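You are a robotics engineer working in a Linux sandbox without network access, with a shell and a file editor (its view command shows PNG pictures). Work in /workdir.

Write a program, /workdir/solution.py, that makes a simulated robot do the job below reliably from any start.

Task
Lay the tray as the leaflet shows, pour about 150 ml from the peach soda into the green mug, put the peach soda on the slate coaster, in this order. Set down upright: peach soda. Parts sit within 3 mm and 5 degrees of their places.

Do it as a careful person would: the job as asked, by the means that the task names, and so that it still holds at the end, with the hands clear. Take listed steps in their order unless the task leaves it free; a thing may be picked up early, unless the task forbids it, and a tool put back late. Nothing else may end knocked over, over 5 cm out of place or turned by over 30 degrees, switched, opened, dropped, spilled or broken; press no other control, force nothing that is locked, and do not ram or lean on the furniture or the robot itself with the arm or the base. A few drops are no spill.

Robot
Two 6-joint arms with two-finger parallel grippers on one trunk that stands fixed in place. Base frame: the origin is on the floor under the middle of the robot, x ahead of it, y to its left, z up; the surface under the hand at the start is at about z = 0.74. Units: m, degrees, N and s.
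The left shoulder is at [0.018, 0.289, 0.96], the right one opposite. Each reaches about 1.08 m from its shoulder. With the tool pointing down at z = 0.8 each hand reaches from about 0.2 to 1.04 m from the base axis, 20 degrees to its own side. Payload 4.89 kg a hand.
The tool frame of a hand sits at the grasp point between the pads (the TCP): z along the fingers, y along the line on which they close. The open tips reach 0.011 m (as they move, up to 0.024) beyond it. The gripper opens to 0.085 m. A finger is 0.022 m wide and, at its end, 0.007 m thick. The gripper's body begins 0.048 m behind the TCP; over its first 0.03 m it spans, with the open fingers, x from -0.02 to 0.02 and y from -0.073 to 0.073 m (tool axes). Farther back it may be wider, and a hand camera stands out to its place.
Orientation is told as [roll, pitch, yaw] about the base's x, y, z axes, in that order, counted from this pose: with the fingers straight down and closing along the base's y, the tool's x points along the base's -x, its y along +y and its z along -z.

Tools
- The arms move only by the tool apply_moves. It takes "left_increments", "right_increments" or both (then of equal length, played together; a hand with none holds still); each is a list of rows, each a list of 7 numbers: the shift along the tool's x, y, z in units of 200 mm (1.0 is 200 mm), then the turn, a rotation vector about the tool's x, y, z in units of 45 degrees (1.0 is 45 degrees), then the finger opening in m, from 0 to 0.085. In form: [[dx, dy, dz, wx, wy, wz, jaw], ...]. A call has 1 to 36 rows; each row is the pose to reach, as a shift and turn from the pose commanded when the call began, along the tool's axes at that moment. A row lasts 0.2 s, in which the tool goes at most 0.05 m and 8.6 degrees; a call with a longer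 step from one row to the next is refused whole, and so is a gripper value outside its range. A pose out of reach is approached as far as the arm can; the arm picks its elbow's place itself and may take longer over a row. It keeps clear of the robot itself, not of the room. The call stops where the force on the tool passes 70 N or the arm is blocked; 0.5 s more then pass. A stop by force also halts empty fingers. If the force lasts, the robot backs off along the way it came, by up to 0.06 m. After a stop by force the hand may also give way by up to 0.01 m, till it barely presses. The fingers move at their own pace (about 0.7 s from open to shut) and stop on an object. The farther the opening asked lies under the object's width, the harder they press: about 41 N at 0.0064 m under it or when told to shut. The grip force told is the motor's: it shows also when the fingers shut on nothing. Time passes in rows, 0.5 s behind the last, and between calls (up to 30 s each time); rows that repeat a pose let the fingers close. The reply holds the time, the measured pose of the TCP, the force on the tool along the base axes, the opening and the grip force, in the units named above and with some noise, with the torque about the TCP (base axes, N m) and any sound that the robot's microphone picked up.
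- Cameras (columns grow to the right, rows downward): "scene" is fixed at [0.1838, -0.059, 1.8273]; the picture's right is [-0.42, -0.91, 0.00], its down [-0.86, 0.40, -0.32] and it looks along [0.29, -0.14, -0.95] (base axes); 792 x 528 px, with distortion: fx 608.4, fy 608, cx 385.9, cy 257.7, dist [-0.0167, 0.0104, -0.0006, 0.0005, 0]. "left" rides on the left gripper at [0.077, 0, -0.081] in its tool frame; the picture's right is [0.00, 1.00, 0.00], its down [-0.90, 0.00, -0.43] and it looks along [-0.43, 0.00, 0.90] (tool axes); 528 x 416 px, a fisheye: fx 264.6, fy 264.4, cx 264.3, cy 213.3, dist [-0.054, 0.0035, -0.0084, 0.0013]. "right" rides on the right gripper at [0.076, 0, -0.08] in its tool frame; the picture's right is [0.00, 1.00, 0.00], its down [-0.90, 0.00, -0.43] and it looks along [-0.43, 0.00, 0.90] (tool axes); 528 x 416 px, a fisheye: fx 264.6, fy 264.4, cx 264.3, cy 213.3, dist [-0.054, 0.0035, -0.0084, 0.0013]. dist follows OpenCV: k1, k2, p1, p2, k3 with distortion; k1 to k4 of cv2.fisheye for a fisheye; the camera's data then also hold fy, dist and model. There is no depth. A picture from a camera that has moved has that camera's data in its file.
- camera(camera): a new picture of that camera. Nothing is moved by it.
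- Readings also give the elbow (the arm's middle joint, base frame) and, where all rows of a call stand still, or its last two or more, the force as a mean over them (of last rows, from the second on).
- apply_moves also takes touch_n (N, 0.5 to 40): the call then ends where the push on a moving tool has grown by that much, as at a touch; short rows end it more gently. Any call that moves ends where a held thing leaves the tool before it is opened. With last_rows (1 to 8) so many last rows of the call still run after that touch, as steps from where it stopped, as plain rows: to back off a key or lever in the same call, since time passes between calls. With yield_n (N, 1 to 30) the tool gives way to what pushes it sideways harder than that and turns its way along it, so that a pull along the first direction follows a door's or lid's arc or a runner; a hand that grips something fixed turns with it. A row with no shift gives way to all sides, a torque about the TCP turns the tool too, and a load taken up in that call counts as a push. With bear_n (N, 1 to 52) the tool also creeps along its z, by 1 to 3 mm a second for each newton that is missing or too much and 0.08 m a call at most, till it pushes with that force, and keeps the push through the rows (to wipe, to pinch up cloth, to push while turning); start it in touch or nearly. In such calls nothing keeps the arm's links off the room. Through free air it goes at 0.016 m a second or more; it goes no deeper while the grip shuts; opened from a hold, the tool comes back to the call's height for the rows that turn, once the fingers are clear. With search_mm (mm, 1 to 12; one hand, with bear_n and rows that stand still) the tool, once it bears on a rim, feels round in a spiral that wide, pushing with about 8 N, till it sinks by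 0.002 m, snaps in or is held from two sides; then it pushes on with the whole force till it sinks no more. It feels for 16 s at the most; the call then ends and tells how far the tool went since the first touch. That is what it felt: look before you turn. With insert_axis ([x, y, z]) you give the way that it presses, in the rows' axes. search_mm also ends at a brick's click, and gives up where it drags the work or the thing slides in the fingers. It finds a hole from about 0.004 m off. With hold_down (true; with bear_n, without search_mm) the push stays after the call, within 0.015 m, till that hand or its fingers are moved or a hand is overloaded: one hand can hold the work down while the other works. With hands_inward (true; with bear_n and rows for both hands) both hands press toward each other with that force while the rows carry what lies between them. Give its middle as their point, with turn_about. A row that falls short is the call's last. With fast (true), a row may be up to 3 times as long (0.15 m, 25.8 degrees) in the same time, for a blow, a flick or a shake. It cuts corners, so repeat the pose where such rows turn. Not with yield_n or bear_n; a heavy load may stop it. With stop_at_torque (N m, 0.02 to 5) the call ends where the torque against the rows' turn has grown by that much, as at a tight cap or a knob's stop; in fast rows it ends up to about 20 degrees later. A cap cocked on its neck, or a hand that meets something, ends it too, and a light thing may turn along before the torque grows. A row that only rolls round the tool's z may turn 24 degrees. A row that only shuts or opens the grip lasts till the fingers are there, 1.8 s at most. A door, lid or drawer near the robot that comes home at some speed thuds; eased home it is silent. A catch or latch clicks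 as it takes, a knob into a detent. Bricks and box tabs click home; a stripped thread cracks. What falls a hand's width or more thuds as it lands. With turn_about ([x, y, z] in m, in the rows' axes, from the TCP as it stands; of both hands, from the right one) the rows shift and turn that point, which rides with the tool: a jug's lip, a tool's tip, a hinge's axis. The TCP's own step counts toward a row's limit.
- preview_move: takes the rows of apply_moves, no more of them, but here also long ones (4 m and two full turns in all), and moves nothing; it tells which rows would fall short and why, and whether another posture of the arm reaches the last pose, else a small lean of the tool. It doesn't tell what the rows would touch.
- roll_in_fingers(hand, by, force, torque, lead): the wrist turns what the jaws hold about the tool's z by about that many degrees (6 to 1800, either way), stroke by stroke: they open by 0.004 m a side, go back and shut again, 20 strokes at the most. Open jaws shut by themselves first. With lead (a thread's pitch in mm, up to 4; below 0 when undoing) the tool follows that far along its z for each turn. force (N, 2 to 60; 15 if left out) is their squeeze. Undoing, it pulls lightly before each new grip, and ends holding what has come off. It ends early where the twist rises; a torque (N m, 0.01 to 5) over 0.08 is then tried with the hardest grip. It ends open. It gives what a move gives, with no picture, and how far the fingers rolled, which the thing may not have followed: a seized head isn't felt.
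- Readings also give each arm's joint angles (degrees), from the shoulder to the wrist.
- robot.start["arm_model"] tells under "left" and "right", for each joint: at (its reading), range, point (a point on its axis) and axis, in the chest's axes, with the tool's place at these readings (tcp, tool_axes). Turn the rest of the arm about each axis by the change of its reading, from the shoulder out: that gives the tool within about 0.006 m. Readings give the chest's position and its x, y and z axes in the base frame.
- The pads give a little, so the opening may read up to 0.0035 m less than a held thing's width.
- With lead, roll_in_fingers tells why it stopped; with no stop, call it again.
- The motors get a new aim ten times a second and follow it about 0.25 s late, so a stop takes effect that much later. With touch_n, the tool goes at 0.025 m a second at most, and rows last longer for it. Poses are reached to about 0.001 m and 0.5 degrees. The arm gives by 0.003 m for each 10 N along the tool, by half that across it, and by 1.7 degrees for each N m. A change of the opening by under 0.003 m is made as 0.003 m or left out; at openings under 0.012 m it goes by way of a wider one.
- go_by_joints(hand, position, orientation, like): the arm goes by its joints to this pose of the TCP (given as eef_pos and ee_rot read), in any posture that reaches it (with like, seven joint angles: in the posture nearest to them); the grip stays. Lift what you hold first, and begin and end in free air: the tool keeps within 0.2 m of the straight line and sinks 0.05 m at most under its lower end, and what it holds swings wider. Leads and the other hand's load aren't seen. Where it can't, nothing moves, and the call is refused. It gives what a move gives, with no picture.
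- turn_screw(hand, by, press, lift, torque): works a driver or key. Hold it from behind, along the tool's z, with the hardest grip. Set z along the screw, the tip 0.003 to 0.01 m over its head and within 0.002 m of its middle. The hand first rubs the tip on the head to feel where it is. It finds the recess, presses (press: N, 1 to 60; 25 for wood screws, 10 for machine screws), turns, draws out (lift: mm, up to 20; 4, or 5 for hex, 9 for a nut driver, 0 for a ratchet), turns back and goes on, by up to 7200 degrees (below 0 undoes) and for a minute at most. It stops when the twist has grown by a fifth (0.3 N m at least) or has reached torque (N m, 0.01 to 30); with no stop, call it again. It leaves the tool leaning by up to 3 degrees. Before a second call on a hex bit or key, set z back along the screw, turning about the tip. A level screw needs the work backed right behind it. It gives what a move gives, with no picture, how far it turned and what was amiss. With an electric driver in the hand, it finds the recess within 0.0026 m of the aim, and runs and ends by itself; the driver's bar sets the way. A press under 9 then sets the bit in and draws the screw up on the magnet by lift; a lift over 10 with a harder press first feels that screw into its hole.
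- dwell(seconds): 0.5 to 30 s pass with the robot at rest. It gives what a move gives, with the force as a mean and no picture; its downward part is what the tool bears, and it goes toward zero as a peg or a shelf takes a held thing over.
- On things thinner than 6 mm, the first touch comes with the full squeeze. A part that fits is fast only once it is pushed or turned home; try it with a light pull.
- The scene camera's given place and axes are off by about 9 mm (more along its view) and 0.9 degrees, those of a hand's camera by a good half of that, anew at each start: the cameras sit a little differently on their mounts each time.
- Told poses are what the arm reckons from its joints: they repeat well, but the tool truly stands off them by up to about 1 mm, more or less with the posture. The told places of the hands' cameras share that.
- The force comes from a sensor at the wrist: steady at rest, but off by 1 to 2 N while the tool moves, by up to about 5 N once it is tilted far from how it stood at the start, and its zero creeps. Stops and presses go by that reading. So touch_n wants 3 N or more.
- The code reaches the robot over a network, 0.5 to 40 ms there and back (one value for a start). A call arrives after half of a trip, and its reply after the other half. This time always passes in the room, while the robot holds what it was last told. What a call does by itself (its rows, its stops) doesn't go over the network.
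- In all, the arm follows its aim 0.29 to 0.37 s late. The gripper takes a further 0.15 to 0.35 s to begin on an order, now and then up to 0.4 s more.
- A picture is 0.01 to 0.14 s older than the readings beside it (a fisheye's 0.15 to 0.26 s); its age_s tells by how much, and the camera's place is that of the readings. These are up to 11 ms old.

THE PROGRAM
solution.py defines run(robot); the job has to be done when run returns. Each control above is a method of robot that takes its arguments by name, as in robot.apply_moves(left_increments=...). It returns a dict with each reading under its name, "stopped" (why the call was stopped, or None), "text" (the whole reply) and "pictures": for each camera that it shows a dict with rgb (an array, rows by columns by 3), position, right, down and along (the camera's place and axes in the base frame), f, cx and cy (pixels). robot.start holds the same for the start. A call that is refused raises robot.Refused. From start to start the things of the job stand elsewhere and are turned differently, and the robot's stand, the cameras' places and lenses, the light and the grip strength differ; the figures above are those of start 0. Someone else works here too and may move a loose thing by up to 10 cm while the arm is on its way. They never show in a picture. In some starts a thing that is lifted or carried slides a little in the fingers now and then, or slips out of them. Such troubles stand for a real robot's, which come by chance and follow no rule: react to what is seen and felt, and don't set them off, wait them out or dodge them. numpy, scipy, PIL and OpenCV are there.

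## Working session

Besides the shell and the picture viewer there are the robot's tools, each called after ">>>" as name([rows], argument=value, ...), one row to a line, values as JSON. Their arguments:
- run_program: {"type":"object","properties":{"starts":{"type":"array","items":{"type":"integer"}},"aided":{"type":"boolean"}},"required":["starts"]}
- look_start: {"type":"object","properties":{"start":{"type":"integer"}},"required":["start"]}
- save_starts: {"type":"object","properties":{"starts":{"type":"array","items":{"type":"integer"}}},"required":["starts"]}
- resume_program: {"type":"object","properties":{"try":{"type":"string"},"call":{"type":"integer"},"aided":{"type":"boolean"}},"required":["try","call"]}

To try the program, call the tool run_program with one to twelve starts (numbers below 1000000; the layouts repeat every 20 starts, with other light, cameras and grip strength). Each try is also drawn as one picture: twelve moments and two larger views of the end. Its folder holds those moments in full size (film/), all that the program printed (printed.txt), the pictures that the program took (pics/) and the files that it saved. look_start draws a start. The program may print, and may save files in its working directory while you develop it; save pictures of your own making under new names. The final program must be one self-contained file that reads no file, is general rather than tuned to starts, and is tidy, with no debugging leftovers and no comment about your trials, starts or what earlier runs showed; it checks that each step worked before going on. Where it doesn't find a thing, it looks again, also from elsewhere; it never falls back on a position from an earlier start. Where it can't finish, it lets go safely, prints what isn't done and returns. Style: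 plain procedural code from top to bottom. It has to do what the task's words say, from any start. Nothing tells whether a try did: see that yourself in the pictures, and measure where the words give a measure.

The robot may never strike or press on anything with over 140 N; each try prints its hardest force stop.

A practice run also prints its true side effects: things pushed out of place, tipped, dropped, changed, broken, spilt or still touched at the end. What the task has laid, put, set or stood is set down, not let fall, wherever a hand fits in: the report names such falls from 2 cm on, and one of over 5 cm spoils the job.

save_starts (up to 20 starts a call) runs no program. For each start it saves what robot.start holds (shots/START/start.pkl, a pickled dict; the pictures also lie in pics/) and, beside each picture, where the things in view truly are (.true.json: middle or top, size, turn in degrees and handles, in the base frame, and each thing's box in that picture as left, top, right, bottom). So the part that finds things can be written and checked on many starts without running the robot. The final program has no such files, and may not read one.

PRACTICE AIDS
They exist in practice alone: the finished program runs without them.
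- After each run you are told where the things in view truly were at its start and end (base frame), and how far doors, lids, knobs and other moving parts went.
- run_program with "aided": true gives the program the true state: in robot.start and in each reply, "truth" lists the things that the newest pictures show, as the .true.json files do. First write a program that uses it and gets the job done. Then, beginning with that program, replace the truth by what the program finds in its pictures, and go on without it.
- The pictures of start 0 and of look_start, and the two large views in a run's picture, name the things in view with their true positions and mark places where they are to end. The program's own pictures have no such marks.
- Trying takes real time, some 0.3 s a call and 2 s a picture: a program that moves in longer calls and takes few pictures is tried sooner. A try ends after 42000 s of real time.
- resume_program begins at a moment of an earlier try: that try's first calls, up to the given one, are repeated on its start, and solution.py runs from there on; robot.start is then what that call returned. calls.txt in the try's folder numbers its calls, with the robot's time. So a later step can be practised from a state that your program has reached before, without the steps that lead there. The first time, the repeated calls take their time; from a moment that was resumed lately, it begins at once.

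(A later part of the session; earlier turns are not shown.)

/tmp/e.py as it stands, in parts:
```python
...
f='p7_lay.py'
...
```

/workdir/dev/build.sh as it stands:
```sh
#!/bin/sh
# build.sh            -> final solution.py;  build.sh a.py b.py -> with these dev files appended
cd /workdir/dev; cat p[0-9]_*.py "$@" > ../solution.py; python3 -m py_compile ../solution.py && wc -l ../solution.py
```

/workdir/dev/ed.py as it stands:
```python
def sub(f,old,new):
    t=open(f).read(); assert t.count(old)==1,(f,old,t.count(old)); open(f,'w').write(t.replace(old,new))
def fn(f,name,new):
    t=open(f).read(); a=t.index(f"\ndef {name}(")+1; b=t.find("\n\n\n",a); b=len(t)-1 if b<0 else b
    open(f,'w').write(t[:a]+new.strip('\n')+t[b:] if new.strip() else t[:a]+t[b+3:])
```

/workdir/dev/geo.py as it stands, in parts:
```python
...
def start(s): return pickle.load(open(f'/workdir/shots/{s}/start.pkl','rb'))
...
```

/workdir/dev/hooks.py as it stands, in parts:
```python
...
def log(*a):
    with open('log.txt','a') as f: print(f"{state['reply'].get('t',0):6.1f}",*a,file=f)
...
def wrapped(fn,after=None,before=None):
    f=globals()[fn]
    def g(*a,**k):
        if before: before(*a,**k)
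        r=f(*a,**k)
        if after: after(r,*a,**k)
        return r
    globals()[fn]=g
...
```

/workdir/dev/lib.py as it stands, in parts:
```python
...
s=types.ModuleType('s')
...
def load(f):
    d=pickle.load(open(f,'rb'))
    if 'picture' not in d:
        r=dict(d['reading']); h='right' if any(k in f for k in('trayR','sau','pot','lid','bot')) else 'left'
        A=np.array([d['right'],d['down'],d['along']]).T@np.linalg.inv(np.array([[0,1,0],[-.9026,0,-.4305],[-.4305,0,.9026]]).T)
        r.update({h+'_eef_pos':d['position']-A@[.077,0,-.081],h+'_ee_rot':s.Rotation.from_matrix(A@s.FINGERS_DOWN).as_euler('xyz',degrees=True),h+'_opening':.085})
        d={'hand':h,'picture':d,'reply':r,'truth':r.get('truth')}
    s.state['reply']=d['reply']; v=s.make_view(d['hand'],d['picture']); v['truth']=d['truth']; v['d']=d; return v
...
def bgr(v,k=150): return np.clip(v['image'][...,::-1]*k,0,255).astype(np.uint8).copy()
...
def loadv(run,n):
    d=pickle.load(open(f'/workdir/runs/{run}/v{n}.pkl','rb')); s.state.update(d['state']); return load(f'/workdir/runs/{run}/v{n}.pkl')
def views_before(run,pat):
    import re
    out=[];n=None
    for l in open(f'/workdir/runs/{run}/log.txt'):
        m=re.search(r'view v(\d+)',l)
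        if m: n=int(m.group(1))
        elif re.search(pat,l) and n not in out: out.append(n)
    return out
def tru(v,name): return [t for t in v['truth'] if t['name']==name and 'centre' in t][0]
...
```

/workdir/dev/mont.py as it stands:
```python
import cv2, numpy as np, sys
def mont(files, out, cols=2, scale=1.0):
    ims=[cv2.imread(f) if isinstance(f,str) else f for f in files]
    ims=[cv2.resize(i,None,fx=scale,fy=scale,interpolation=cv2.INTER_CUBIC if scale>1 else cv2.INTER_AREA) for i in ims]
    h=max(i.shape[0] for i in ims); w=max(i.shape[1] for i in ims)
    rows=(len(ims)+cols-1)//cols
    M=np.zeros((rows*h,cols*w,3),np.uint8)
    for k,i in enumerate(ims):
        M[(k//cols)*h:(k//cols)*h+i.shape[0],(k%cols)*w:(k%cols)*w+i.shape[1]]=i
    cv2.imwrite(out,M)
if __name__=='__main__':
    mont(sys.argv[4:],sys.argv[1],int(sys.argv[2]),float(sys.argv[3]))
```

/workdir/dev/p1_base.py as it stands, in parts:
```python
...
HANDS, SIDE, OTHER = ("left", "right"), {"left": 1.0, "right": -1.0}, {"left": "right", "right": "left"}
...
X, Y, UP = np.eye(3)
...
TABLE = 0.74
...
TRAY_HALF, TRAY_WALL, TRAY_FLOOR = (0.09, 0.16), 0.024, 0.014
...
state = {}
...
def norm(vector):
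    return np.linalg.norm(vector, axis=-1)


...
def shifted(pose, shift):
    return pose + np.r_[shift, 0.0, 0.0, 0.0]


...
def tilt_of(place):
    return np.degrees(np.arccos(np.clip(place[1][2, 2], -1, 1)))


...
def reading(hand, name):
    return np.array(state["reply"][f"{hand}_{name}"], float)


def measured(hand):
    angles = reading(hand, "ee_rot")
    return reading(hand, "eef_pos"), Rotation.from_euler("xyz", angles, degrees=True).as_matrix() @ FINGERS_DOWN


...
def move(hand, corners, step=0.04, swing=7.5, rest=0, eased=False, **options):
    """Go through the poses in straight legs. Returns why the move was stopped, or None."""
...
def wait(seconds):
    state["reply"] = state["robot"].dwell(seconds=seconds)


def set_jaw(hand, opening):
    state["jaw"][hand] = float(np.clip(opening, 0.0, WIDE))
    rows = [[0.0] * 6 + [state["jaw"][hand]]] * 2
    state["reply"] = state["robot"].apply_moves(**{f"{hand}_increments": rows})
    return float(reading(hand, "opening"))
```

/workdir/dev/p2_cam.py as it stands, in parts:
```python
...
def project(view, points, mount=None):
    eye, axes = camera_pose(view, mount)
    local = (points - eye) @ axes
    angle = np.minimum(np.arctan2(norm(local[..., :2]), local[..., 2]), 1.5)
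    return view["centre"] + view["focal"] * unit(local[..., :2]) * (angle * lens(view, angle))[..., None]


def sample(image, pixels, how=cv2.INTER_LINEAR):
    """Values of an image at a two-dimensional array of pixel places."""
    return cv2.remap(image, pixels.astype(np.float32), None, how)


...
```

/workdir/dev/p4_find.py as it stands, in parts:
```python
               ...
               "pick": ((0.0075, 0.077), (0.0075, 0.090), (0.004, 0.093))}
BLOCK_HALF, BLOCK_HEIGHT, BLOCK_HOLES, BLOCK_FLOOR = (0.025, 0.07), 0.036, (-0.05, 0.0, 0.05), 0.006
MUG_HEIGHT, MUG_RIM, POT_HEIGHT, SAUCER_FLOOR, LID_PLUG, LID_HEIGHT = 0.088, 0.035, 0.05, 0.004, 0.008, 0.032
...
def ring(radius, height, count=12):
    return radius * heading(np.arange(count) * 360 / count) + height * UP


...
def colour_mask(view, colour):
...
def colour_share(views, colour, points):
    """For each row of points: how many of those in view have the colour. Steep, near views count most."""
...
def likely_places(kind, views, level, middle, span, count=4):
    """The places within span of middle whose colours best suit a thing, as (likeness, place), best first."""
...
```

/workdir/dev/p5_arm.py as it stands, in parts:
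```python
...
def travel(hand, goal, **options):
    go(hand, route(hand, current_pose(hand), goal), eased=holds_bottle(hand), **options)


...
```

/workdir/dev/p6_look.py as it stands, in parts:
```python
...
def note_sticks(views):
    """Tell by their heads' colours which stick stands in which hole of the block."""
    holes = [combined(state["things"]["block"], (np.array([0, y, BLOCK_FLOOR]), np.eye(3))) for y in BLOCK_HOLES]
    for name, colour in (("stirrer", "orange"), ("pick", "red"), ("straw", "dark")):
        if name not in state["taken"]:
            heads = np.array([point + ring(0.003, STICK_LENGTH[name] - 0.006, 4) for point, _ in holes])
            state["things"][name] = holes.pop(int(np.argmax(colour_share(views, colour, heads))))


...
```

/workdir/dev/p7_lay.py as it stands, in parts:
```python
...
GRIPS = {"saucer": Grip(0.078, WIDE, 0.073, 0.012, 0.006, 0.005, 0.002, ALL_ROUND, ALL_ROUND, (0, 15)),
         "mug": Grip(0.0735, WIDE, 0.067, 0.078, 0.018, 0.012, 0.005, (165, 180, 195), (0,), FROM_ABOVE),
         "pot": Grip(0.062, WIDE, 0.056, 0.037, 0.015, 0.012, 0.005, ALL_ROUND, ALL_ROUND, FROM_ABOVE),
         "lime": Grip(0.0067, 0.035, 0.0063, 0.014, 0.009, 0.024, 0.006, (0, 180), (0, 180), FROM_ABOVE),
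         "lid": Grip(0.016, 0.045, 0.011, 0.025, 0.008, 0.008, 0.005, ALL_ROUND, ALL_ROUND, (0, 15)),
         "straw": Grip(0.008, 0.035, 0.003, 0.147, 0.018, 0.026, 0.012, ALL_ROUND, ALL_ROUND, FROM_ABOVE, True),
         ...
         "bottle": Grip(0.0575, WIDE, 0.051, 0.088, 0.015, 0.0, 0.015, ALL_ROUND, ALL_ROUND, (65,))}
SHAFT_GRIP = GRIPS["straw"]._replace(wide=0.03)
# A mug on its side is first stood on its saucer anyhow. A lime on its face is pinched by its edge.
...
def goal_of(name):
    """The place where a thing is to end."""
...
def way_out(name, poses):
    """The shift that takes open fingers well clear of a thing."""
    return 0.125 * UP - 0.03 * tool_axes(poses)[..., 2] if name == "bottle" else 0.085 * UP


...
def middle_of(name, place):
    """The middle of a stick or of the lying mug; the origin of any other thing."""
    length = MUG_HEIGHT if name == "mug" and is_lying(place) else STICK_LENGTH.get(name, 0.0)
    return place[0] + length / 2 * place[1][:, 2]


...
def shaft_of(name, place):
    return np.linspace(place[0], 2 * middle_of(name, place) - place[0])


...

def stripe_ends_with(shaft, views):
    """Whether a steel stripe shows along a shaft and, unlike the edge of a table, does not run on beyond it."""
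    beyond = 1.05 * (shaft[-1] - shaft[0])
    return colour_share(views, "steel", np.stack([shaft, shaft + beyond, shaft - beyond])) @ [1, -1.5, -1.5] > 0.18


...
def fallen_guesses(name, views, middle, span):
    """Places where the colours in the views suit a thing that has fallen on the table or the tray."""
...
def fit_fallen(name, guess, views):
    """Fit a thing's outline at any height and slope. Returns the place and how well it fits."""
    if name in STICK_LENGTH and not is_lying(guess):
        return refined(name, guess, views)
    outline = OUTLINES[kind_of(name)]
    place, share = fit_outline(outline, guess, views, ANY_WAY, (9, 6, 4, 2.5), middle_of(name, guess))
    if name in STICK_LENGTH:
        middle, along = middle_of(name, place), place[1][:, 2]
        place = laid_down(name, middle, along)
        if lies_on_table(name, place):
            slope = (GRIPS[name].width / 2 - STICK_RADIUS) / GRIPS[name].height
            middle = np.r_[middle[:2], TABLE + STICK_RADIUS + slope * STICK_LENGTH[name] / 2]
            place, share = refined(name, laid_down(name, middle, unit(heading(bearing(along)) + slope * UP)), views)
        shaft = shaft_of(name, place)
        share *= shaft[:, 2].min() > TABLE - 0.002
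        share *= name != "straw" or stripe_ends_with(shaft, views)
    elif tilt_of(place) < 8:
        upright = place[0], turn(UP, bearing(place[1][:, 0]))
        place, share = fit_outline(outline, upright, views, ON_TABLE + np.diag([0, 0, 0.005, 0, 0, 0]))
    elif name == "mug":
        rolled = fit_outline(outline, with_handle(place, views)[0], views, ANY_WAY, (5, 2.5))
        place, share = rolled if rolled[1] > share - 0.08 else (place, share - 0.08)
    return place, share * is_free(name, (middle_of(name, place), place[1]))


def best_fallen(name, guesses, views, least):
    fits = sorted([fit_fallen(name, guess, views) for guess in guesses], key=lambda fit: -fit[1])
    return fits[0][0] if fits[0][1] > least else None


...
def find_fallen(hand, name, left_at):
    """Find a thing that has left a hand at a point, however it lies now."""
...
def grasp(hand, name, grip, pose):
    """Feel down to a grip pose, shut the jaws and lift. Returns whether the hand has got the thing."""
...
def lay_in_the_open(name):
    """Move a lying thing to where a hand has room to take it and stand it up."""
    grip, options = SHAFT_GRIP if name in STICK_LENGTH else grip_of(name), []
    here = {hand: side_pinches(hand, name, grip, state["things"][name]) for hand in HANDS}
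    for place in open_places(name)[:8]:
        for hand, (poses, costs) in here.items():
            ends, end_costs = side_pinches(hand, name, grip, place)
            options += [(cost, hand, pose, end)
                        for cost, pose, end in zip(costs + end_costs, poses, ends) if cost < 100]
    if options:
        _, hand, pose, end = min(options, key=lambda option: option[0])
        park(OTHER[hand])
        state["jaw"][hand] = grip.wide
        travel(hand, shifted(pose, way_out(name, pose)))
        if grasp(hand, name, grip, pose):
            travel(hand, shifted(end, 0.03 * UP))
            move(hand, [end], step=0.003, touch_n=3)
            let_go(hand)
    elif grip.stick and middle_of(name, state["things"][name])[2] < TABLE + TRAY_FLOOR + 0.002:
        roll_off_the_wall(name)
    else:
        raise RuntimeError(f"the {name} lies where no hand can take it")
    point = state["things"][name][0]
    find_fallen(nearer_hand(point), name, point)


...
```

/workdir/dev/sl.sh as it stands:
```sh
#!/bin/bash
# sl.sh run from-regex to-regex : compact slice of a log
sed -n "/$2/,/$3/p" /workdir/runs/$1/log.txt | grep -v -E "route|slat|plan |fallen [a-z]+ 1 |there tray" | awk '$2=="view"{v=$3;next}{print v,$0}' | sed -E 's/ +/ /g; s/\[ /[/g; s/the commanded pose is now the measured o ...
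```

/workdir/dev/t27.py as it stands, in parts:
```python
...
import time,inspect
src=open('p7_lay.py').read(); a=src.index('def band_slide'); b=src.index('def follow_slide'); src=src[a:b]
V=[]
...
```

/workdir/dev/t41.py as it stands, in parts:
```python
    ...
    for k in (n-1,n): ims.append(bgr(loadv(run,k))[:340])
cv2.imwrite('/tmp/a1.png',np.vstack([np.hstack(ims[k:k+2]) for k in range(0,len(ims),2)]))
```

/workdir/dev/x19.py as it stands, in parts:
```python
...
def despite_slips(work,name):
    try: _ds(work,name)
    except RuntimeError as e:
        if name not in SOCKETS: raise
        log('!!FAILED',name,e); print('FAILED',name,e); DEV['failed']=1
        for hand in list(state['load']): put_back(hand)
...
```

```bash
cd /workdir/dev; cat > t44.py <<'EOF'
from lib import *
ims=[]
for a in sys.argv[1:]:
    run,n=a.split(':'); im=bgr(loadv(run,int(n)))[:340,40:490].copy(); cv2.putText(im,a[-6:],(5,15),0,.5,(0,255,255),1); ims.append(im)
while len(ims)%3: ims.append(ims[0]*0)
cv2.imwrite('/tmp/a1.png',np.vstack([np.hstack(ims[k:k+3]) for k in range(0,len(ims),3)]))
EOF
OMP_NUM_THREADS=1 python3 t44.py 048_start181:39 048_start182:35 048_start184:39 048_start185:45 048_start187:41 048_start185:47; sed -n 190,355p p4_find.py | grep -n "" | sed -n '/def likely_places/,/^[0-9]*:$/p' | cut -d: -f2-; sed -n 76,110p p6_look.py
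```

```text
def likely_places(kind, views, level, middle, span, count=4):
    """The places within span of middle whose colours best suit a thing, as (likeness, place), best first."""
    turns, (colour, _, points) = LOOKS[kind][:2]
    step = 0.016 if kind == "tray" else 0.005 if kind in ("lime", *STICK_LENGTH) else 0.008
    spots = grid(*(np.arange(m - s, m + s + 1e-6, step) for m, s in zip(middle, np.broadcast_to(span, 2))), [level])
    cue = points if len(turns) == 1 else points[:1]
    share = np.concatenate([colour_share(views, colour, part[:, None] + cue[::4])
                            for part in np.array_split(spots, len(spots) // 20000 + 1)])
    spots = spots[np.argsort(-share)[:min(np.sum(share > 0.25), 1500)]]
    guesses = np.array([(x, y, angle) for x, y, _ in spots for angle in turns])
    scores = np.concatenate([[], *(likeness(kind, views, guesses[k:k + 20000], level)
                                   for k in range(0, len(guesses), 20000))])
    found = []
    while len(found) < count and np.any(scores > 0.15):
        guess = guesses[np.argmax(scores)]
        scores[norm(guesses[:, :2] - guess[:2]) < 0.05] = 0.0
        for size in (1.0, 0.35):
            shifts = size * step * np.linspace(-1, 1, 5)
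            spins = size * turns.step * np.linspace(-0.6, 0.6, 5) if len(turns) > 1 else [0]
            near = guess + grid(shifts, shifts, spins)
            fine = likeness(kind, views, near, level)
            guess = near[fine > fine.max() - 0.01].mean(0)
        found.append((float(fine.max()), (np.r_[guess[:2], level], turn(UP, guess[2]))))
    return sorted(found, key=lambda entry: -entry[0])

def look_around(what, found, views):
    """Add views from elsewhere till found(views) is true."""
    for hand, x, y in LOOKOUTS:
        if views and found(views):
            return
        if hand not in state["load"]:
            views.append(look_down(hand, (x, y), 1.08))
    if not found(views):
        raise RuntimeError(f"the {what} was not found")


def spot_tray_roughly(views):
    for score, place in likely_places("tray", views, TABLE, *WHOLE_TABLE, count=1):
        if score > 0.55:
            state["things"]["tray"] = place
            return True
    return False


def calibrate_on_tray(hand, views):
    """Look at the tray from several sides and find the hand camera's true place from that."""
    side = SIDE[hand]
    for level in (1.0, 1.04):
        x, y, _ = state["things"]["tray"][0]
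        for out, yaw in ((0.08, -100), (0.03, 0), (0.08, 80)):
            views.append(look_from(hand, pose_at([x - 0.04, y + side * out, level + 0.02 * (yaw != 0)], side * yaw)))
        for some in (views, views[-3:]):
            state["mount"][hand] = np.zeros(6)
            spot_tray_roughly(some[-3:])
            tray, share = calibrate(hand, some, state["things"]["tray"])
            if share > 0.75:
                state["things"]["tray"] = tray
                return
    raise RuntimeError(f"the {hand} camera could not be calibrated on the tray")
```

View /tmp/a1.png

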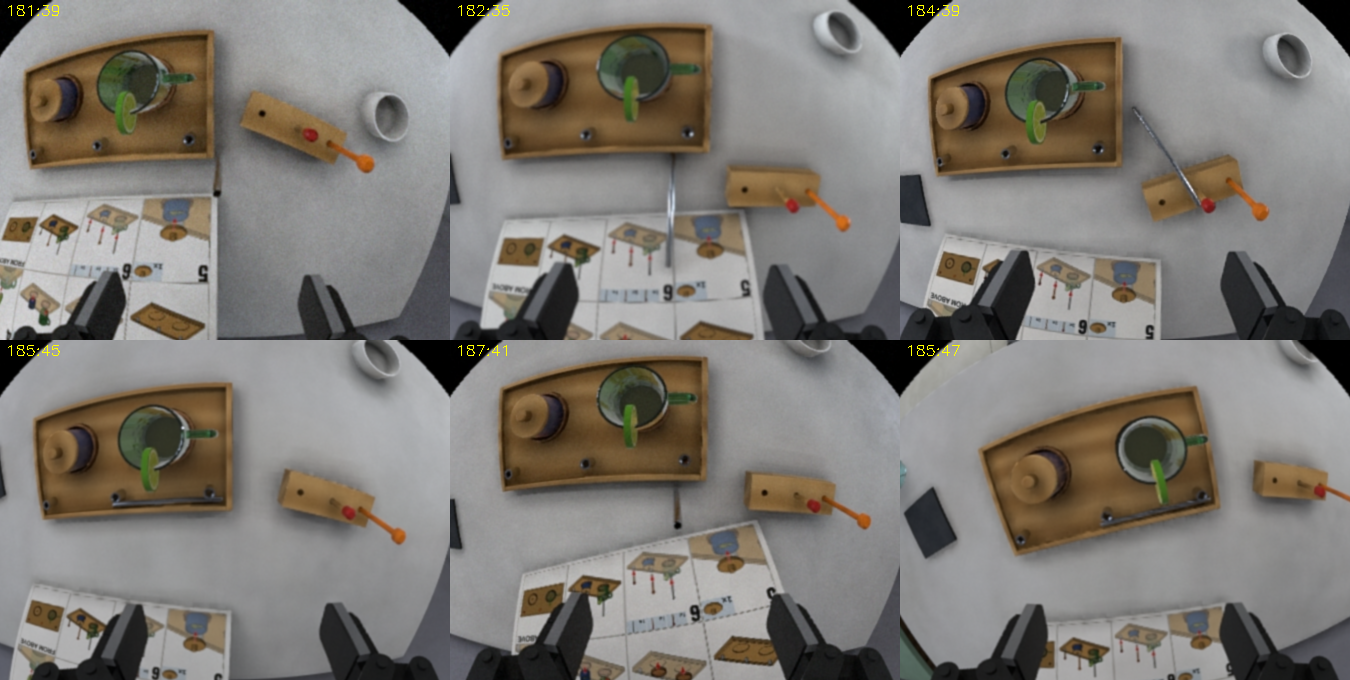

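```bash
cd /workdir/dev; grep -E "!!|view" ../runs/048_start182/log.txt | awk '$2=="view"{v=$3;next}{print v,$0}' | grep -v -E "fallen [a-z]+ 1 |slat|3 None" | sed -E 's/ +/ /g' | cut -c1-170 | head -40; grep -h -c '!!roll' ../runs/048_*/log.txt | tr '\n' ' '
```

```text
v34 253.1 !!DROPPING straw
v58 410.6 !!FAILED straw the straw was not found
v60 436.0 !!DROPPING stirrer
v81 577.9 !!FAILED stirrer the stirrer was not found
v83 595.6 !!DROPPING pick
v87 626.2 !!fallen pick 3 [ 644.3 -104.6 762.5] tilt 93.2 yaw -177.2 | err [-44.7 -36.6 -54.5] ttilt 24
v87 626.2 !!lay in the open pick
v87 662.2 !!SLID pick [-1. -5. 3.2] ttilt 6
v88 670.4 !!MOVED green mug [624. 139. 797.] [0.571, -0.001, 0.797] 0
v88 670.4 !!MOVED lime slice [658. 121. 841.] [0.605, -0.019, 0.841] 1
v88 670.4 !!MOVED olive pot [623. -22. 778.] [0.57, -0.162, 0.778] 0
v88 670.4 !!MOVED olive pot lid [623. -22. 811.] [0.569, -0.162, 0.811] 0
v88 670.4 !!MOVED drinks tray [640. 50. 760.] [0.587, -0.09, 0.76] 0
v91 689.3 !!fallen pick 3 [ 671.1 -172.8 767.1] tilt 85.9 yaw -90.6 | err [ 24.1 45.2 -34.9] ttilt 4
v91 689.3 !!lay in the open pick
v99 803.7 !!fallen pick 3 [ 669.6 -183.7 765.2] tilt 90.0 yaw 88.3 | err [ 24.6 35.3 -36.8] ttilt 4
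v99 803.7 !!lay in the open pick
v99 842.2 move left off [-0.1 0.1 0.3] F [ 0.3 -1.1 -0.6] !!stopped in row 4 (left hand): the held thing left the tool; the commanded pose is now the measured one
v100 847.1 !!MOVED lime slice [605. -19. 841.] [0.608, -0.022, 0.841] 1
v103 872.0 !!fallen pick 3 [ 668.4 -209.9 761. ] tilt 95.9 yaw 86.0 | err [ 22.4 15.1 -41. ] ttilt 4
v103 872.0 !!lay in the open pick
v107 925.4 !!fallen pick 3 [ 668. -210. 760.7] tilt 94.7 yaw 86.6 | err [ 22. 15. -41.3] ttilt 4
v107 925.4 !!lay in the open pick
v111 978.3 !!fallen pick 3 [ 668.4 -209.7 762.2] tilt 97.9 yaw 86.5 | err [ 22.4 15.3 -39.8] ttilt 4
v111 978.3 !!lay in the open pick
v115 1030.8 !!fallen pick 3 [ 668.1 -210.5 762.4] tilt 97.5 yaw 86.3 | err [ 22.1 14.5 -39.6] ttilt 4
v115 1030.8 !!lay in the open pick
v119 1086.7 !!fallen pick 3 [ 668.1 -210.4 761.3] tilt 96.8 yaw 86.8 | err [ 22.1 14.6 -40.7] ttilt 4
v119 1086.7 !!lay in the open pick
v123 1142.7 !!fallen pick 3 [ 668.2 -210.5 761.3] tilt 97.5 yaw 86.5 | err [ 22.2 14.5 -40.7] ttilt 4
v123 1142.7 !!lay in the open pick
v127 1198.3 !!fallen pick 3 [ 668.1 -209.3 763. ] tilt 95.8 yaw 86.0 | err [ 22.1 15.7 -39. ] ttilt 4
v127 1198.3 !!FAILED pick the pick could not be seen from close by
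0 0 0 0 0 0 1 0 
```

```bash
cd /workdir/dev
sed -n '/626.2 !!lay/,/670.4/p' ../runs/048_start182/log.txt | grep -E "jaw|move" | cut -c1-120
cat > t45.py <<'EOF'
from lib import *
import re
from multiprocessing import Pool
def jobs():
    for d in sorted(glob.glob('/workdir/runs/0[1-4]*/log.txt')):
        run=d.split('/')[-2]
        for l in open(d):
            m=re.search(r'view v(\d+)',l)
            if m: n=int(m.group(1))
            m=re.search(r'!!fallen (pick|stirrer) 3 \[(.*?)\] tilt (\S+) yaw (\S+)(.*)',l)
            if m and float(m.group(3))>45 and run[:3]>='018': yield run,n,m.group(1),m.group(2),m.group(5)
def do(j):
    run,n,name,mid,rest=j; mid=np.array([float(x) for x in mid.split()])/1000
    try: views=[loadv(run,k) for k in (n-2,n-1,n)]
    except FileNotFoundError: return None
    s.state['things'].pop(name,None); g=s.fallen_guesses(name,views,mid[:2],0.06)
    if not g: return (-1,run,n,name,0,rest)
    place,share=max([s.fit_fallen(name,p,views) for p in g],key=lambda f:f[1])
    head=place[0]+s.GRIPS[name].height*place[1][:,2]+s.ring(0.003,0,4)
    return (round(float(s.colour_share(views,{'pick':'red','stirrer':'orange'}[name],head[None])[0]),2),run,n,name,round(float(share),2),re.sub(' +',' ',rest))
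R=sorted(r for r in Pool(4).map(do,list(jobs())) if r); print(len(R))
for r in R[:24]: print(*r)
EOF
OMP_NUM_THREADS=1 timeout 550 python3 t45.py; grep -n -A8 "^def colour_share" p*.py | cut -c1-160
```

```text
 655.3   move right off [-0.6  0.3  0.2] F [0.8 0.1 0.7]  
 658.6   jaw right 3.0 8.5 N 17.6
 663.9   move right off [ 0.4 -1.9 22.1] F [ 1.6 -2.5 -4.6] TOUCH 
 665.6   jaw right 40.0 40.0 N 0.0
124
0.13 048_start182 107 pick 0.57  | err [ 22. 15. -41.3] ttilt 4
0.27 048_start182 87 pick 0.57  | err [-44.7 -36.6 -54.5] ttilt 24
0.31 048_start182 91 pick 0.69  | err [ 24.1 45.2 -34.9] ttilt 4
0.32 018_start119 84 pick 0.42  | err [ 9.3 60.5 -55.7] ttilt 22
0.33 048_start182 115 pick 0.64  | err [ 22.1 14.5 -39.6] ttilt 4
0.33 048_start182 127 pick 0.65  | err [ 22.1 15.7 -39. ] ttilt 4
0.34 048_start182 99 pick 0.65  | err [ 24.6 35.3 -36.8] ttilt 4
0.34 048_start182 103 pick 0.6  | err [ 22.4 15.1 -41. ] ttilt 4
0.34 048_start182 111 pick 0.67  | err [ 22.4 15.3 -39.8] ttilt 4
0.34 048_start182 119 pick 0.62  | err [ 22.1 14.6 -40.7] ttilt 4
0.34 048_start182 123 pick 0.66  | err [ 22.2 14.5 -40.7] ttilt 4
0.36 018_start119 75 pick 0.64  | err [ 9.1 58.5 -54.7] ttilt 21
0.65 034_start173 53 stirrer 0.89  | err [-0.2 2.4 0.9] ttilt 94
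0.7 018_start111 52 stirrer 0.57  | err [ 0.5 -0.6 -0.2] ttilt 90
0.7 018_start117 74 pick 0.81  | err [ 1.4 -1.4 -0.1] ttilt 87
0.72 042_start171 16 stirrer 0.88  | err [-0.9 1. -0.3] ttilt 88
0.74 034_start170 81 stirrer 0.93  | err [-1.3 1.1 -0.3] ttilt 88
0.77 048_start184 75 stirrer 0.97  | err [ 0.8 0.3 -0.3] ttilt 88
0.8 047_start171 12 stirrer 0.97  | err [-2.6 -0.2 -0.3] ttilt 88
0.82 018_start114 52 stirrer 0.98  | err [-0.9 1. 0.9] ttilt 92
0.82 048_start187 76 stirrer 0.93  | err [0.3 0.6 1.3] ttilt 94
0.83 018_start117 56 stirrer 0.92  | err [ 0.4 0.2 -0.3] ttilt 88
0.83 048_start187 80 stirrer 0.97  | err [-0.2 -0.4 -0.3] ttilt 88
0.84 048_start184 81 stirrer 0.97  | err [ 0.3 1.3 -0.3] ttilt 88
p4_find.py:255:def colour_share(views, colour, points):
p4_find.py-256-    """For each row of points: how many of those in view have the colour. Steep, near views count most."""
p4_find.py-257-    hits, seen, most = 0.0, 0.0, 0.0
p4_find.py-258-    for view in views:
p4_find.py-259-        pixels = project(view, points)
p4_find.py-260-        sight = camera_pose(view)[0] - points[:, 0]
p4_find.py-261-        weight = np.abs(sight[:, 2]) / norm(sight) ** 4
p4_find.py-262-        visible = sample(open_mask(view), pixels)
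p4_find.py-263-        hits = hits + weight * (visible * sample(colour_mask(view, colour), pixels)).mean(1)
```

```bash
cd /workdir/dev; cat > /tmp/e.py <<'EOF'
import sys; sys.path.insert(0,'/workdir/dev')
from ed import *
f='p7_lay.py'
fn(f,'stripe_ends_with','''
def shows_stick(name, place, views):
    """Whether a head has its colour, or a steel stripe shows that, unlike a table's edge, ends with the straw."""
    if name in HEAD_COLOURS:
        head = place[0] + GRIPS[name].height * place[1][:, 2] + ring(0.003, 0, 4)
        return colour_share(views, HEAD_COLOURS[name], head[None])[0] > 0.5
    shaft = shaft_of(name, place)
    beyond = 1.05 * (shaft[-1] - shaft[0])
    return colour_share(views, "steel", np.stack([shaft, shaft + beyond, shaft - beyond])) @ [1, -1.5, -1.5] > 0.18
''')
sub(f,'''        shaft = shaft_of(name, place)
        share *= shaft[:, 2].min() > TABLE - 0.002
        share *= name != "straw" or stripe_ends_with(shaft, views)
''','''        share *= shaft_of(name, place)[:, 2].min() > TABLE - 0.002 and shows_stick(name, place, views)
''')
sub(f,'''elif grip.stick and middle_of(name, state["things"][name])[2] < TABLE + TRAY_FLOOR + 0.002:''','''elif grip.stick and abs(tilt_of(state["things"][name]) - 90) < 8:''')
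sub('p4_find.py','''BLOCK_HALF, BLOCK_HEIGHT,''','''HEAD_COLOURS = {"stirrer": "orange", "pick": "red"}
BLOCK_HALF, BLOCK_HEIGHT,''')
sub('p6_look.py','''(("stirrer", "orange"), ("pick", "red"), ("straw", "dark"))''','''(*HEAD_COLOURS.items(), ("straw", "dark"))''')
EOF
python3 /tmp/e.py
cat > t46.py <<'EOF'
from lib import *
import re
from multiprocessing import Pool
def jobs():
    for d in sorted(glob.glob('/workdir/runs/0[1-4]*/log.txt')):
        run=d.split('/')[-2]
        for l in open(d):
            m=re.search(r'view v(\d+)',l)
            if m: n=int(m.group(1))
            m=re.search(r'!!fallen (pick|stirrer) 1 \[(.*?)\] tilt (\S+) yaw \S+ \| err \[(.*?)\]',l)
            if m and run[:3]>='018' and np.linalg.norm([float(x) for x in m.group(4).split()])<40: yield run,n,m.group(1),m.group(2)
def do(j):
    run,n,name,mid=j; mid=np.array([float(x) for x in mid.split()])/1000; V=[loadv(run,n)]; s.state['things'].pop(name,None)
    p=s.best_fallen(name,[s.goal_of(name)]+s.fallen_guesses(name,V,*s.WHOLE_TABLE),V,.5)
    return (999 if p is None else round(1000*s.norm(s.middle_of(name,p)-mid))),run,n,name
R=sorted(Pool(4).map(do,list(jobs()))); print(len(R),R[-8:])
EOF
OMP_NUM_THREADS=1 timeout 550 python3 t46.py; cat mkstate.py | cut -c1-250; grep -A2 -E "DROPPING pick" ../runs/048_start184/log.txt | cut -c1-100; grep "fallen pick 3" ../runs/048_start18[14]/log.txt | cut -c1-150; tail -22 ../runs/048_start184/calls.txt | cut -c1-70
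```

```text
# mkstate.py RUN N : writes st.py, which restores the program's state as it was at view N
import pickle,sys,base64
d=pickle.load(open(f'/workdir/runs/{sys.argv[1]}/v{sys.argv[2]}.pkl','rb'))
open('st.py','w').write(f"\nimport base64\ndef restore(robot):\n    state.update(pickle.loads(base64.b64decode({base64.b64encode(pickle.dumps(d['state']))})),robot=robot,reply=robot.start)\n    wait(0.5)\n")
 671.5 !!DROPPING pick
 673.1   jaw left 50.0 50.4 N 0.0
 674.7   route left 3 z 1.03 to [ 737.9  -85.6 1030.     0.     0.     0. ]
../runs/048_start181/log.txt: 773.3 !!fallen pick 3 None
../runs/048_start181/log.txt: 804.2 !!fallen pick 3 [ 716.8 -117.5  768.7] tilt 78.1 yaw -91.8 | err [-33.2  36.5   7.7] ttilt 67
../runs/048_start181/log.txt: 855.3 !!fallen pick 3 None
../runs/048_start181/log.txt: 886.1 !!fallen pick 3 [ 721.6 -118.2  771.5] tilt 79.2 yaw -98.8 | err [-28.4  35.8  10.5] ttilt 67
../runs/048_start181/log.txt: 936.2 !!fallen pick 3 [ 688.2 -183.3  776.7] tilt 90.4 yaw -135.7 | err [-61.8 -29.3  15.7] ttilt 67
../runs/048_start181/log.txt: 984.9 !!fallen pick 3 None
../runs/048_start181/log.txt:1016.4 !!fallen pick 3 [ 721.6 -118.3  767.9] tilt 75.9 yaw -99.5 | err [-28.4  35.7   6.9] ttilt 67
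../runs/048_start181/log.txt:1068.8 !!fallen pick 3 None
../runs/048_start181/log.txt:1100.5 !!fallen pick 3 [ 716.7 -117.2  769.4] tilt 78.1 yaw -91.5 | err [-33.3  36.8   8.4] ttilt 67
../runs/048_start181/log.txt:1152.9 !!fallen pick 3 [ 720.4 -120.1  759.3] tilt 64.9 yaw -99.3 | err [-29.6  33.9  -1.7] ttilt 67
../runs/048_start184/log.txt: 701.7 !!fallen pick 3 [763.  -58.1 762.5] tilt 88.4 yaw 91.1 | err [ 0.  -1.1  1.5] ttilt 87
282 658.6 s apply_moves
283 658.6 s camera
284 660.1 s apply_moves
285 660.1 s camera
286 663.0 s apply_moves
287 664.1 s apply_moves
288 666.5 s apply_moves
289 668.0 s apply_moves
290 671.5 s apply_moves
291 673.1 s apply_moves
292 674.7 s dwell
293 677.6 s apply_moves
294 677.6 s camera
295 686.7 s apply_moves
296 692.4 s apply_moves
297 692.4 s camera
298 697.2 s apply_moves
299 697.2 s camera
300 701.7 s apply_moves
301 701.7 s camera
302 717.9 s apply_moves
303 719.0 s apply_movesTraceback (most recent call last):
  File "/tmp/e.py", line 20, in <module>
    sub('p4_find.py','''BLOCK_HALF, BLOCK_HEIGHT,''','''HEAD_COLOURS = {"stirrer": "orange", "pick": "red"}
    ~~~^^^^^^^^^^^^^^^^^^^^^^^^^^^^^^^^^^^^^^^^^^^^^^^^^^^^^^^^^^^^^^^^^^^^^^^^^^^^^^^^^^^^^^^^^^^^^^^^^^^^
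    BLOCK_HALF, BLOCK_HEIGHT,''')
    ^^^^^^^^^^^^^^^^^^^^^^^^^^^^^
  File "/workdir/dev/ed.py", line 2, in sub
    t=open(f).read(); assert t.count(old)==1,(f,old,t.count(old)); open(f,'w').write(t.replace(old,new))
                             ^^^^^^^^^^^^^^^
AssertionError: ('p4_find.py', 'BLOCK_HALF, BLOCK_HEIGHT,', 2)
multiprocessing.pool.RemoteTraceback: 
"""
Traceback (most recent call last):
  File "/workdir/dev/t46.py", line 14, in do
    p=s.best_fallen(name,[s.goal_of(name)]+s.fallen_guesses(name,V,*s.WHOLE_TABLE),V,.5)
  File "sol", line 1319, in best_fallen
  File "sol", line 1308, in fit_fallen
  File "sol", line 1259, in shows_stick
NameError: name 'HEAD_COLOURS' is not defined
"""

The above exception was the direct cause of the following exception:

Traceback (most recent call last):
  File "/workdir/dev/t46.py", line 16, in <module>
    R=sorted(Pool(4).map(do,list(jobs()))); print(len(R),R[-8:])
             ~~~~~~~~~~~^^^^^^^^^^^^^^^^^
NameError: name 'HEAD_COLOURS' is not defined
```

```bash
cd /workdir/dev; python3 - <<'EOF'
from ed import *
sub('p4_find.py','''\nBLOCK_HALF, BLOCK_HEIGHT,''','''\nHEAD_COLOURS = {"stirrer": "orange", "pick": "red"}
BLOCK_HALF, BLOCK_HEIGHT,''')
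sub('p6_look.py','''(("stirrer", "orange"), ("pick", "red"), ("straw", "dark"))''','''(*HEAD_COLOURS.items(), ("straw", "dark"))''')
EOF
OMP_NUM_THREADS=1 timeout 550 python3 t46.py 2>&1 | tail -3; ./sl.sh 048_start181 "804.2 !!fallen" "END" 130 | grep -v "fallen" | head -24
```

```text
113 [(9, '044_start225', 15, 'pick'), (16, '018_start112', 78, 'stirrer'), (54, '034_start172', 59, 'stirrer'), (90, '018_start112', 99, 'stirrer'), (999, '018_start112', 94, 'stirrer'), (999, '018_start116', 63, 'stirrer'), (999, '018_start119', 62, 'stirrer'), (999, '042_start171', 13, 'stirrer')]
 804.2 !!lay in the open pick
 829.2 move right off [-0.4 0.2 0.2] F [0.7 -2.1 -1.1] 
 831.7 jaw right 3.0 3.6 N 0.0
 833.1 jaw right 30.0 30.2 N 0.0
v122 886.1 !!lay in the open pick
v122 910.0 move right off [0.1 0.2 -0.1] F [0.6 -1.4 -0.6] 
v122 912.7 jaw right 3.0 3.2 N 0.0
v122 914.1 jaw right 30.0 30.2 N 0.0
v126 936.2 !!lay in the open pick
v126 957.9 move right off [0.1 0.2 0.3] F [0.6 0.3 -0.2] 
v126 960.4 jaw right 3.0 3.6 N 0.2
v126 961.8 jaw right 30.0 29.5 N 0.1
v134 1016.4 !!lay in the open pick
v134 1042.2 move right off [0.3 -0.3 0.2] F [0.6 -2.6 -0.4] 
v134 1044.9 jaw right 3.0 3.6 N 0.1
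v134 1046.3 jaw right 30.0 30.2 N 0.1
v142 1100.5 !!lay in the open pick
v142 1126.1 move right off [-0.4 -1.3 -0.2] F [1. -2.4 -0.6] 
v142 1128.8 jaw right 3.0 2.2 N 0.0
v142 1130.4 jaw right 30.0 30.2 N 0.0
v146 1152.9 !!lay in the open pick
v146 1152.9 !!FAILED pick the pick lies where no hand can take it
v146 1171.8 END
```

```bash
cd /workdir/dev; cat > /tmp/t.py <<'EOF'
import sys; sys.path.insert(0,'/workdir/dev')
from lib import *
real=s.shows_stick; s.shows_stick=lambda *a:True
for run,n in (('034_start172',59),('018_start112',99),('018_start112',94),('018_start116',63),('018_start119',62),('042_start171',13)):
    V=[loadv(run,n)]; name='stirrer'; s.state['things'].pop(name,None)
    p=s.best_fallen(name,[s.goal_of(name)]+s.fallen_guesses(name,V,*s.WHOLE_TABLE),V,.5)
    if p is None: print(run,n,None); continue
    head=p[0]+s.GRIPS[name].height*p[1][:,2]+s.ring(0.003,0,4); c=s.sample(V[0]['image'],s.project(V[0],head)).mean(0)
    print(run,n,1000*(s.middle_of(name,p)-tru(V[0],name)['centre']),s.colour_share(V,'orange',head[None]),cv2.cvtColor(np.float32(c[None,None]),cv2.COLOR_RGB2HSV).ravel(),s.project(V[0],head[0]))
EOF
OMP_NUM_THREADS=1 python3 /tmp/t.py; sed -n 243,270p p4_find.py
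```

```text
    return cv2.morphologyEx(layers, cv2.MORPH_BLACKHAT, np.ones((13, 13), np.uint8)).max(2) > 0.2


def colour_mask(view, colour):
    if colour not in view["masks"]:
        hsv = cv2.cvtColor(view["image"], cv2.COLOR_RGB2HSV)
        hsv[..., 0] = wrap(hsv[..., 0] - 120) + 120
        low, high = np.reshape(COLOURS[colour], (3, 2)).T
        inside = ((hsv >= low) & (hsv <= high)).all(2) & (colour != "steel" or thin_mask(view))
        view["masks"][colour] = cv2.GaussianBlur(inside.astype(np.float32), (0, 0), 1.0)
    return view["masks"][colour]


def colour_share(views, colour, points):
    """For each row of points: how many of those in view have the colour. Steep, near views count most."""
    hits, seen, most = 0.0, 0.0, 0.0
    for view in views:
        pixels = project(view, points)
        sight = camera_pose(view)[0] - points[:, 0]
        weight = np.abs(sight[:, 2]) / norm(sight) ** 4
        visible = sample(open_mask(view), pixels)
        hits = hits + weight * (visible * sample(colour_mask(view, colour), pixels)).mean(1)
        seen = seen + weight * visible.mean(1)
        most = np.maximum(most, weight)
    return hits / np.maximum(seen, np.maximum(most * 0.4 / len(views), 2.0))


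def likeness(kind, views, guesses, level):Traceback (most recent call last):
  File "/tmp/t.py", line 8, in <module>
    head=p[0]+s.GRIPS[name].height*p[1][:,2]+s.ring(0.003,0,4); c=s.sample(V[0]['image'],s.project(V[0],head)).mean(0)
                                                                  ~~~~~~~~^^^^^^^^^^^^^^^^^^^^^^^^^^^^^^^^^^^^
  File "sol", line 236, in sample
cv2.error: OpenCV(4.12.0) /io/opencv/modules/imgproc/src/imgwarp.cpp:1821: error: (-215:Assertion failed) ((map1.type() == CV_32FC2 || map1.type() == CV_16SC2) && map2.empty()) || (map1.type() == CV_32FC1 && map2.type() == CV_32FC1) in function 'remap'
```

```bash
cd /workdir/dev; sed -i 's/s.project(V\[0\],head)).mean(0)/s.project(V[0],head[None]))[0].mean(0)/' /tmp/t.py; OMP_NUM_THREADS=1 python3 /tmp/t.py 2>&1 | tail -8
```

```text
034_start172 59 [  9.63   6.06 -53.66] [1.] [26.63  0.88  1.12] [352.16 218.07]
018_start112 99 [ 11.95  80.26 -74.78] [0.96] [26.93  0.84  1.1 ] [476.42 158.67]
018_start112 94 None
018_start116 63 None
018_start119 62 None
042_start171 13 None
```

```bash
cd /workdir/dev; cat > /tmp/t.py <<'EOF'
import sys; sys.path.insert(0,'/workdir/dev')
from lib import *
ims=[]
for run,n in (('018_start112',94),('018_start116',63),('018_start119',62),('042_start171',13),('034_start172',59),('048_start182',61)):
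    V=[loadv(run,n)]; name='stirrer'; s.state['things'].pop(name,None); t=tru(V[0],name)
    L=s.likely_places(name,V,s.TABLE,*s.WHOLE_TABLE,count=3); g=s.fallen_guesses(name,V,*s.WHOLE_TABLE)
    print(run,n,t['centre'],t['tilt'],[(round(a,2),(p[0][:2]*1000).round()) for a,p in L],[round(float(s.fit_fallen(name,p,V)[1]),2) for p in g])
    u=s.project(V[0],np.array(t['centre'])).astype(int); sl=np.s_[max(u[1]-70,0):max(u[1]-70,0)+140,max(u[0]-70,0):max(u[0]-70,0)+140]
    print('   hsv mid',cv2.cvtColor(V[0]['image'],cv2.COLOR_RGB2HSV)[u[1]-3:u[1]+4,u[0]-3:u[0]+4].reshape(-1,3)[np.argsort(-cv2.cvtColor(V[0]['image'],cv2.COLOR_RGB2HSV)[u[1]-3:u[1]+4,u[0]-3:u[0]+4,1].ravel())[:7]].mean(0))
    m=cv2.cvtColor((s.colour_mask(V[0],'orange')*255).astype(np.uint8),cv2.COLOR_GRAY2BGR)
    ims.append(cv2.resize(np.vstack([bgr(V[0])[sl],m[sl]]),(210,420)))
cv2.imwrite('/tmp/a1.png',np.hstack(ims))
EOF
OMP_NUM_THREADS=1 python3 /tmp/t.py 2>&1 | tail -14
```

```text
018_start112 94 [0.737, 0.142, 0.842] 15 [] []
   hsv mid [26.19  0.74  1.  ]
018_start116 63 [0.876, 0.461, 0.817] 0 [(0.8, array([873., 460.])), (0.58, array([936., 483.]))] [0.45, 0.2, 0.45, 0.0, 0.45, 0.0]
   hsv mid [26.8   0.83  1.16]
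018_start119 62 [0.835, 0.476, 0.817] 3 [(0.51, array([840., 479.])), (0.51, array([891., 466.]))] [0.42, 0.0, 0.0, 0.0]
   hsv mid [26.33  0.8   1.11]
042_start171 13 [0.739, 0.161, 0.747] 88 [(0.35, array([745.,  94.]))] [0.0, 0.0, 0.0]
   hsv mid [25.9   0.9   0.33]
034_start172 59 [0.884, 0.493, 0.817] 3 [(0.94, array([900., 504.])), (0.78, array([946., 547.]))] [0.55, 0.0, 0.57, 0.0, 0.5, 0.0]
   hsv mid [26.26  0.83  1.1 ]
048_start182 61 [0.734, 0.058, 0.811] 1 [(0.45, array([786.,  55.]))] [0.0]
   hsv mid [25.86  0.81  1.1 ]
```

View /tmp/a1.png

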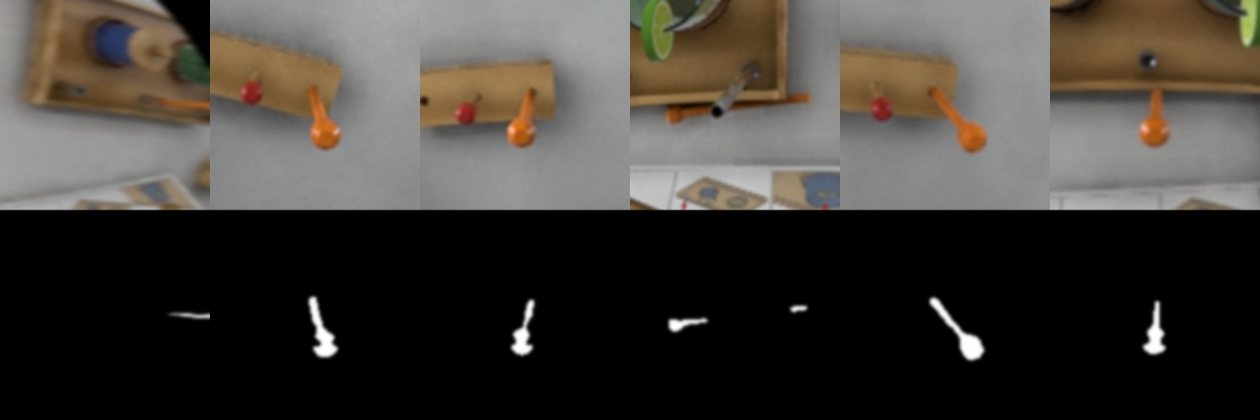

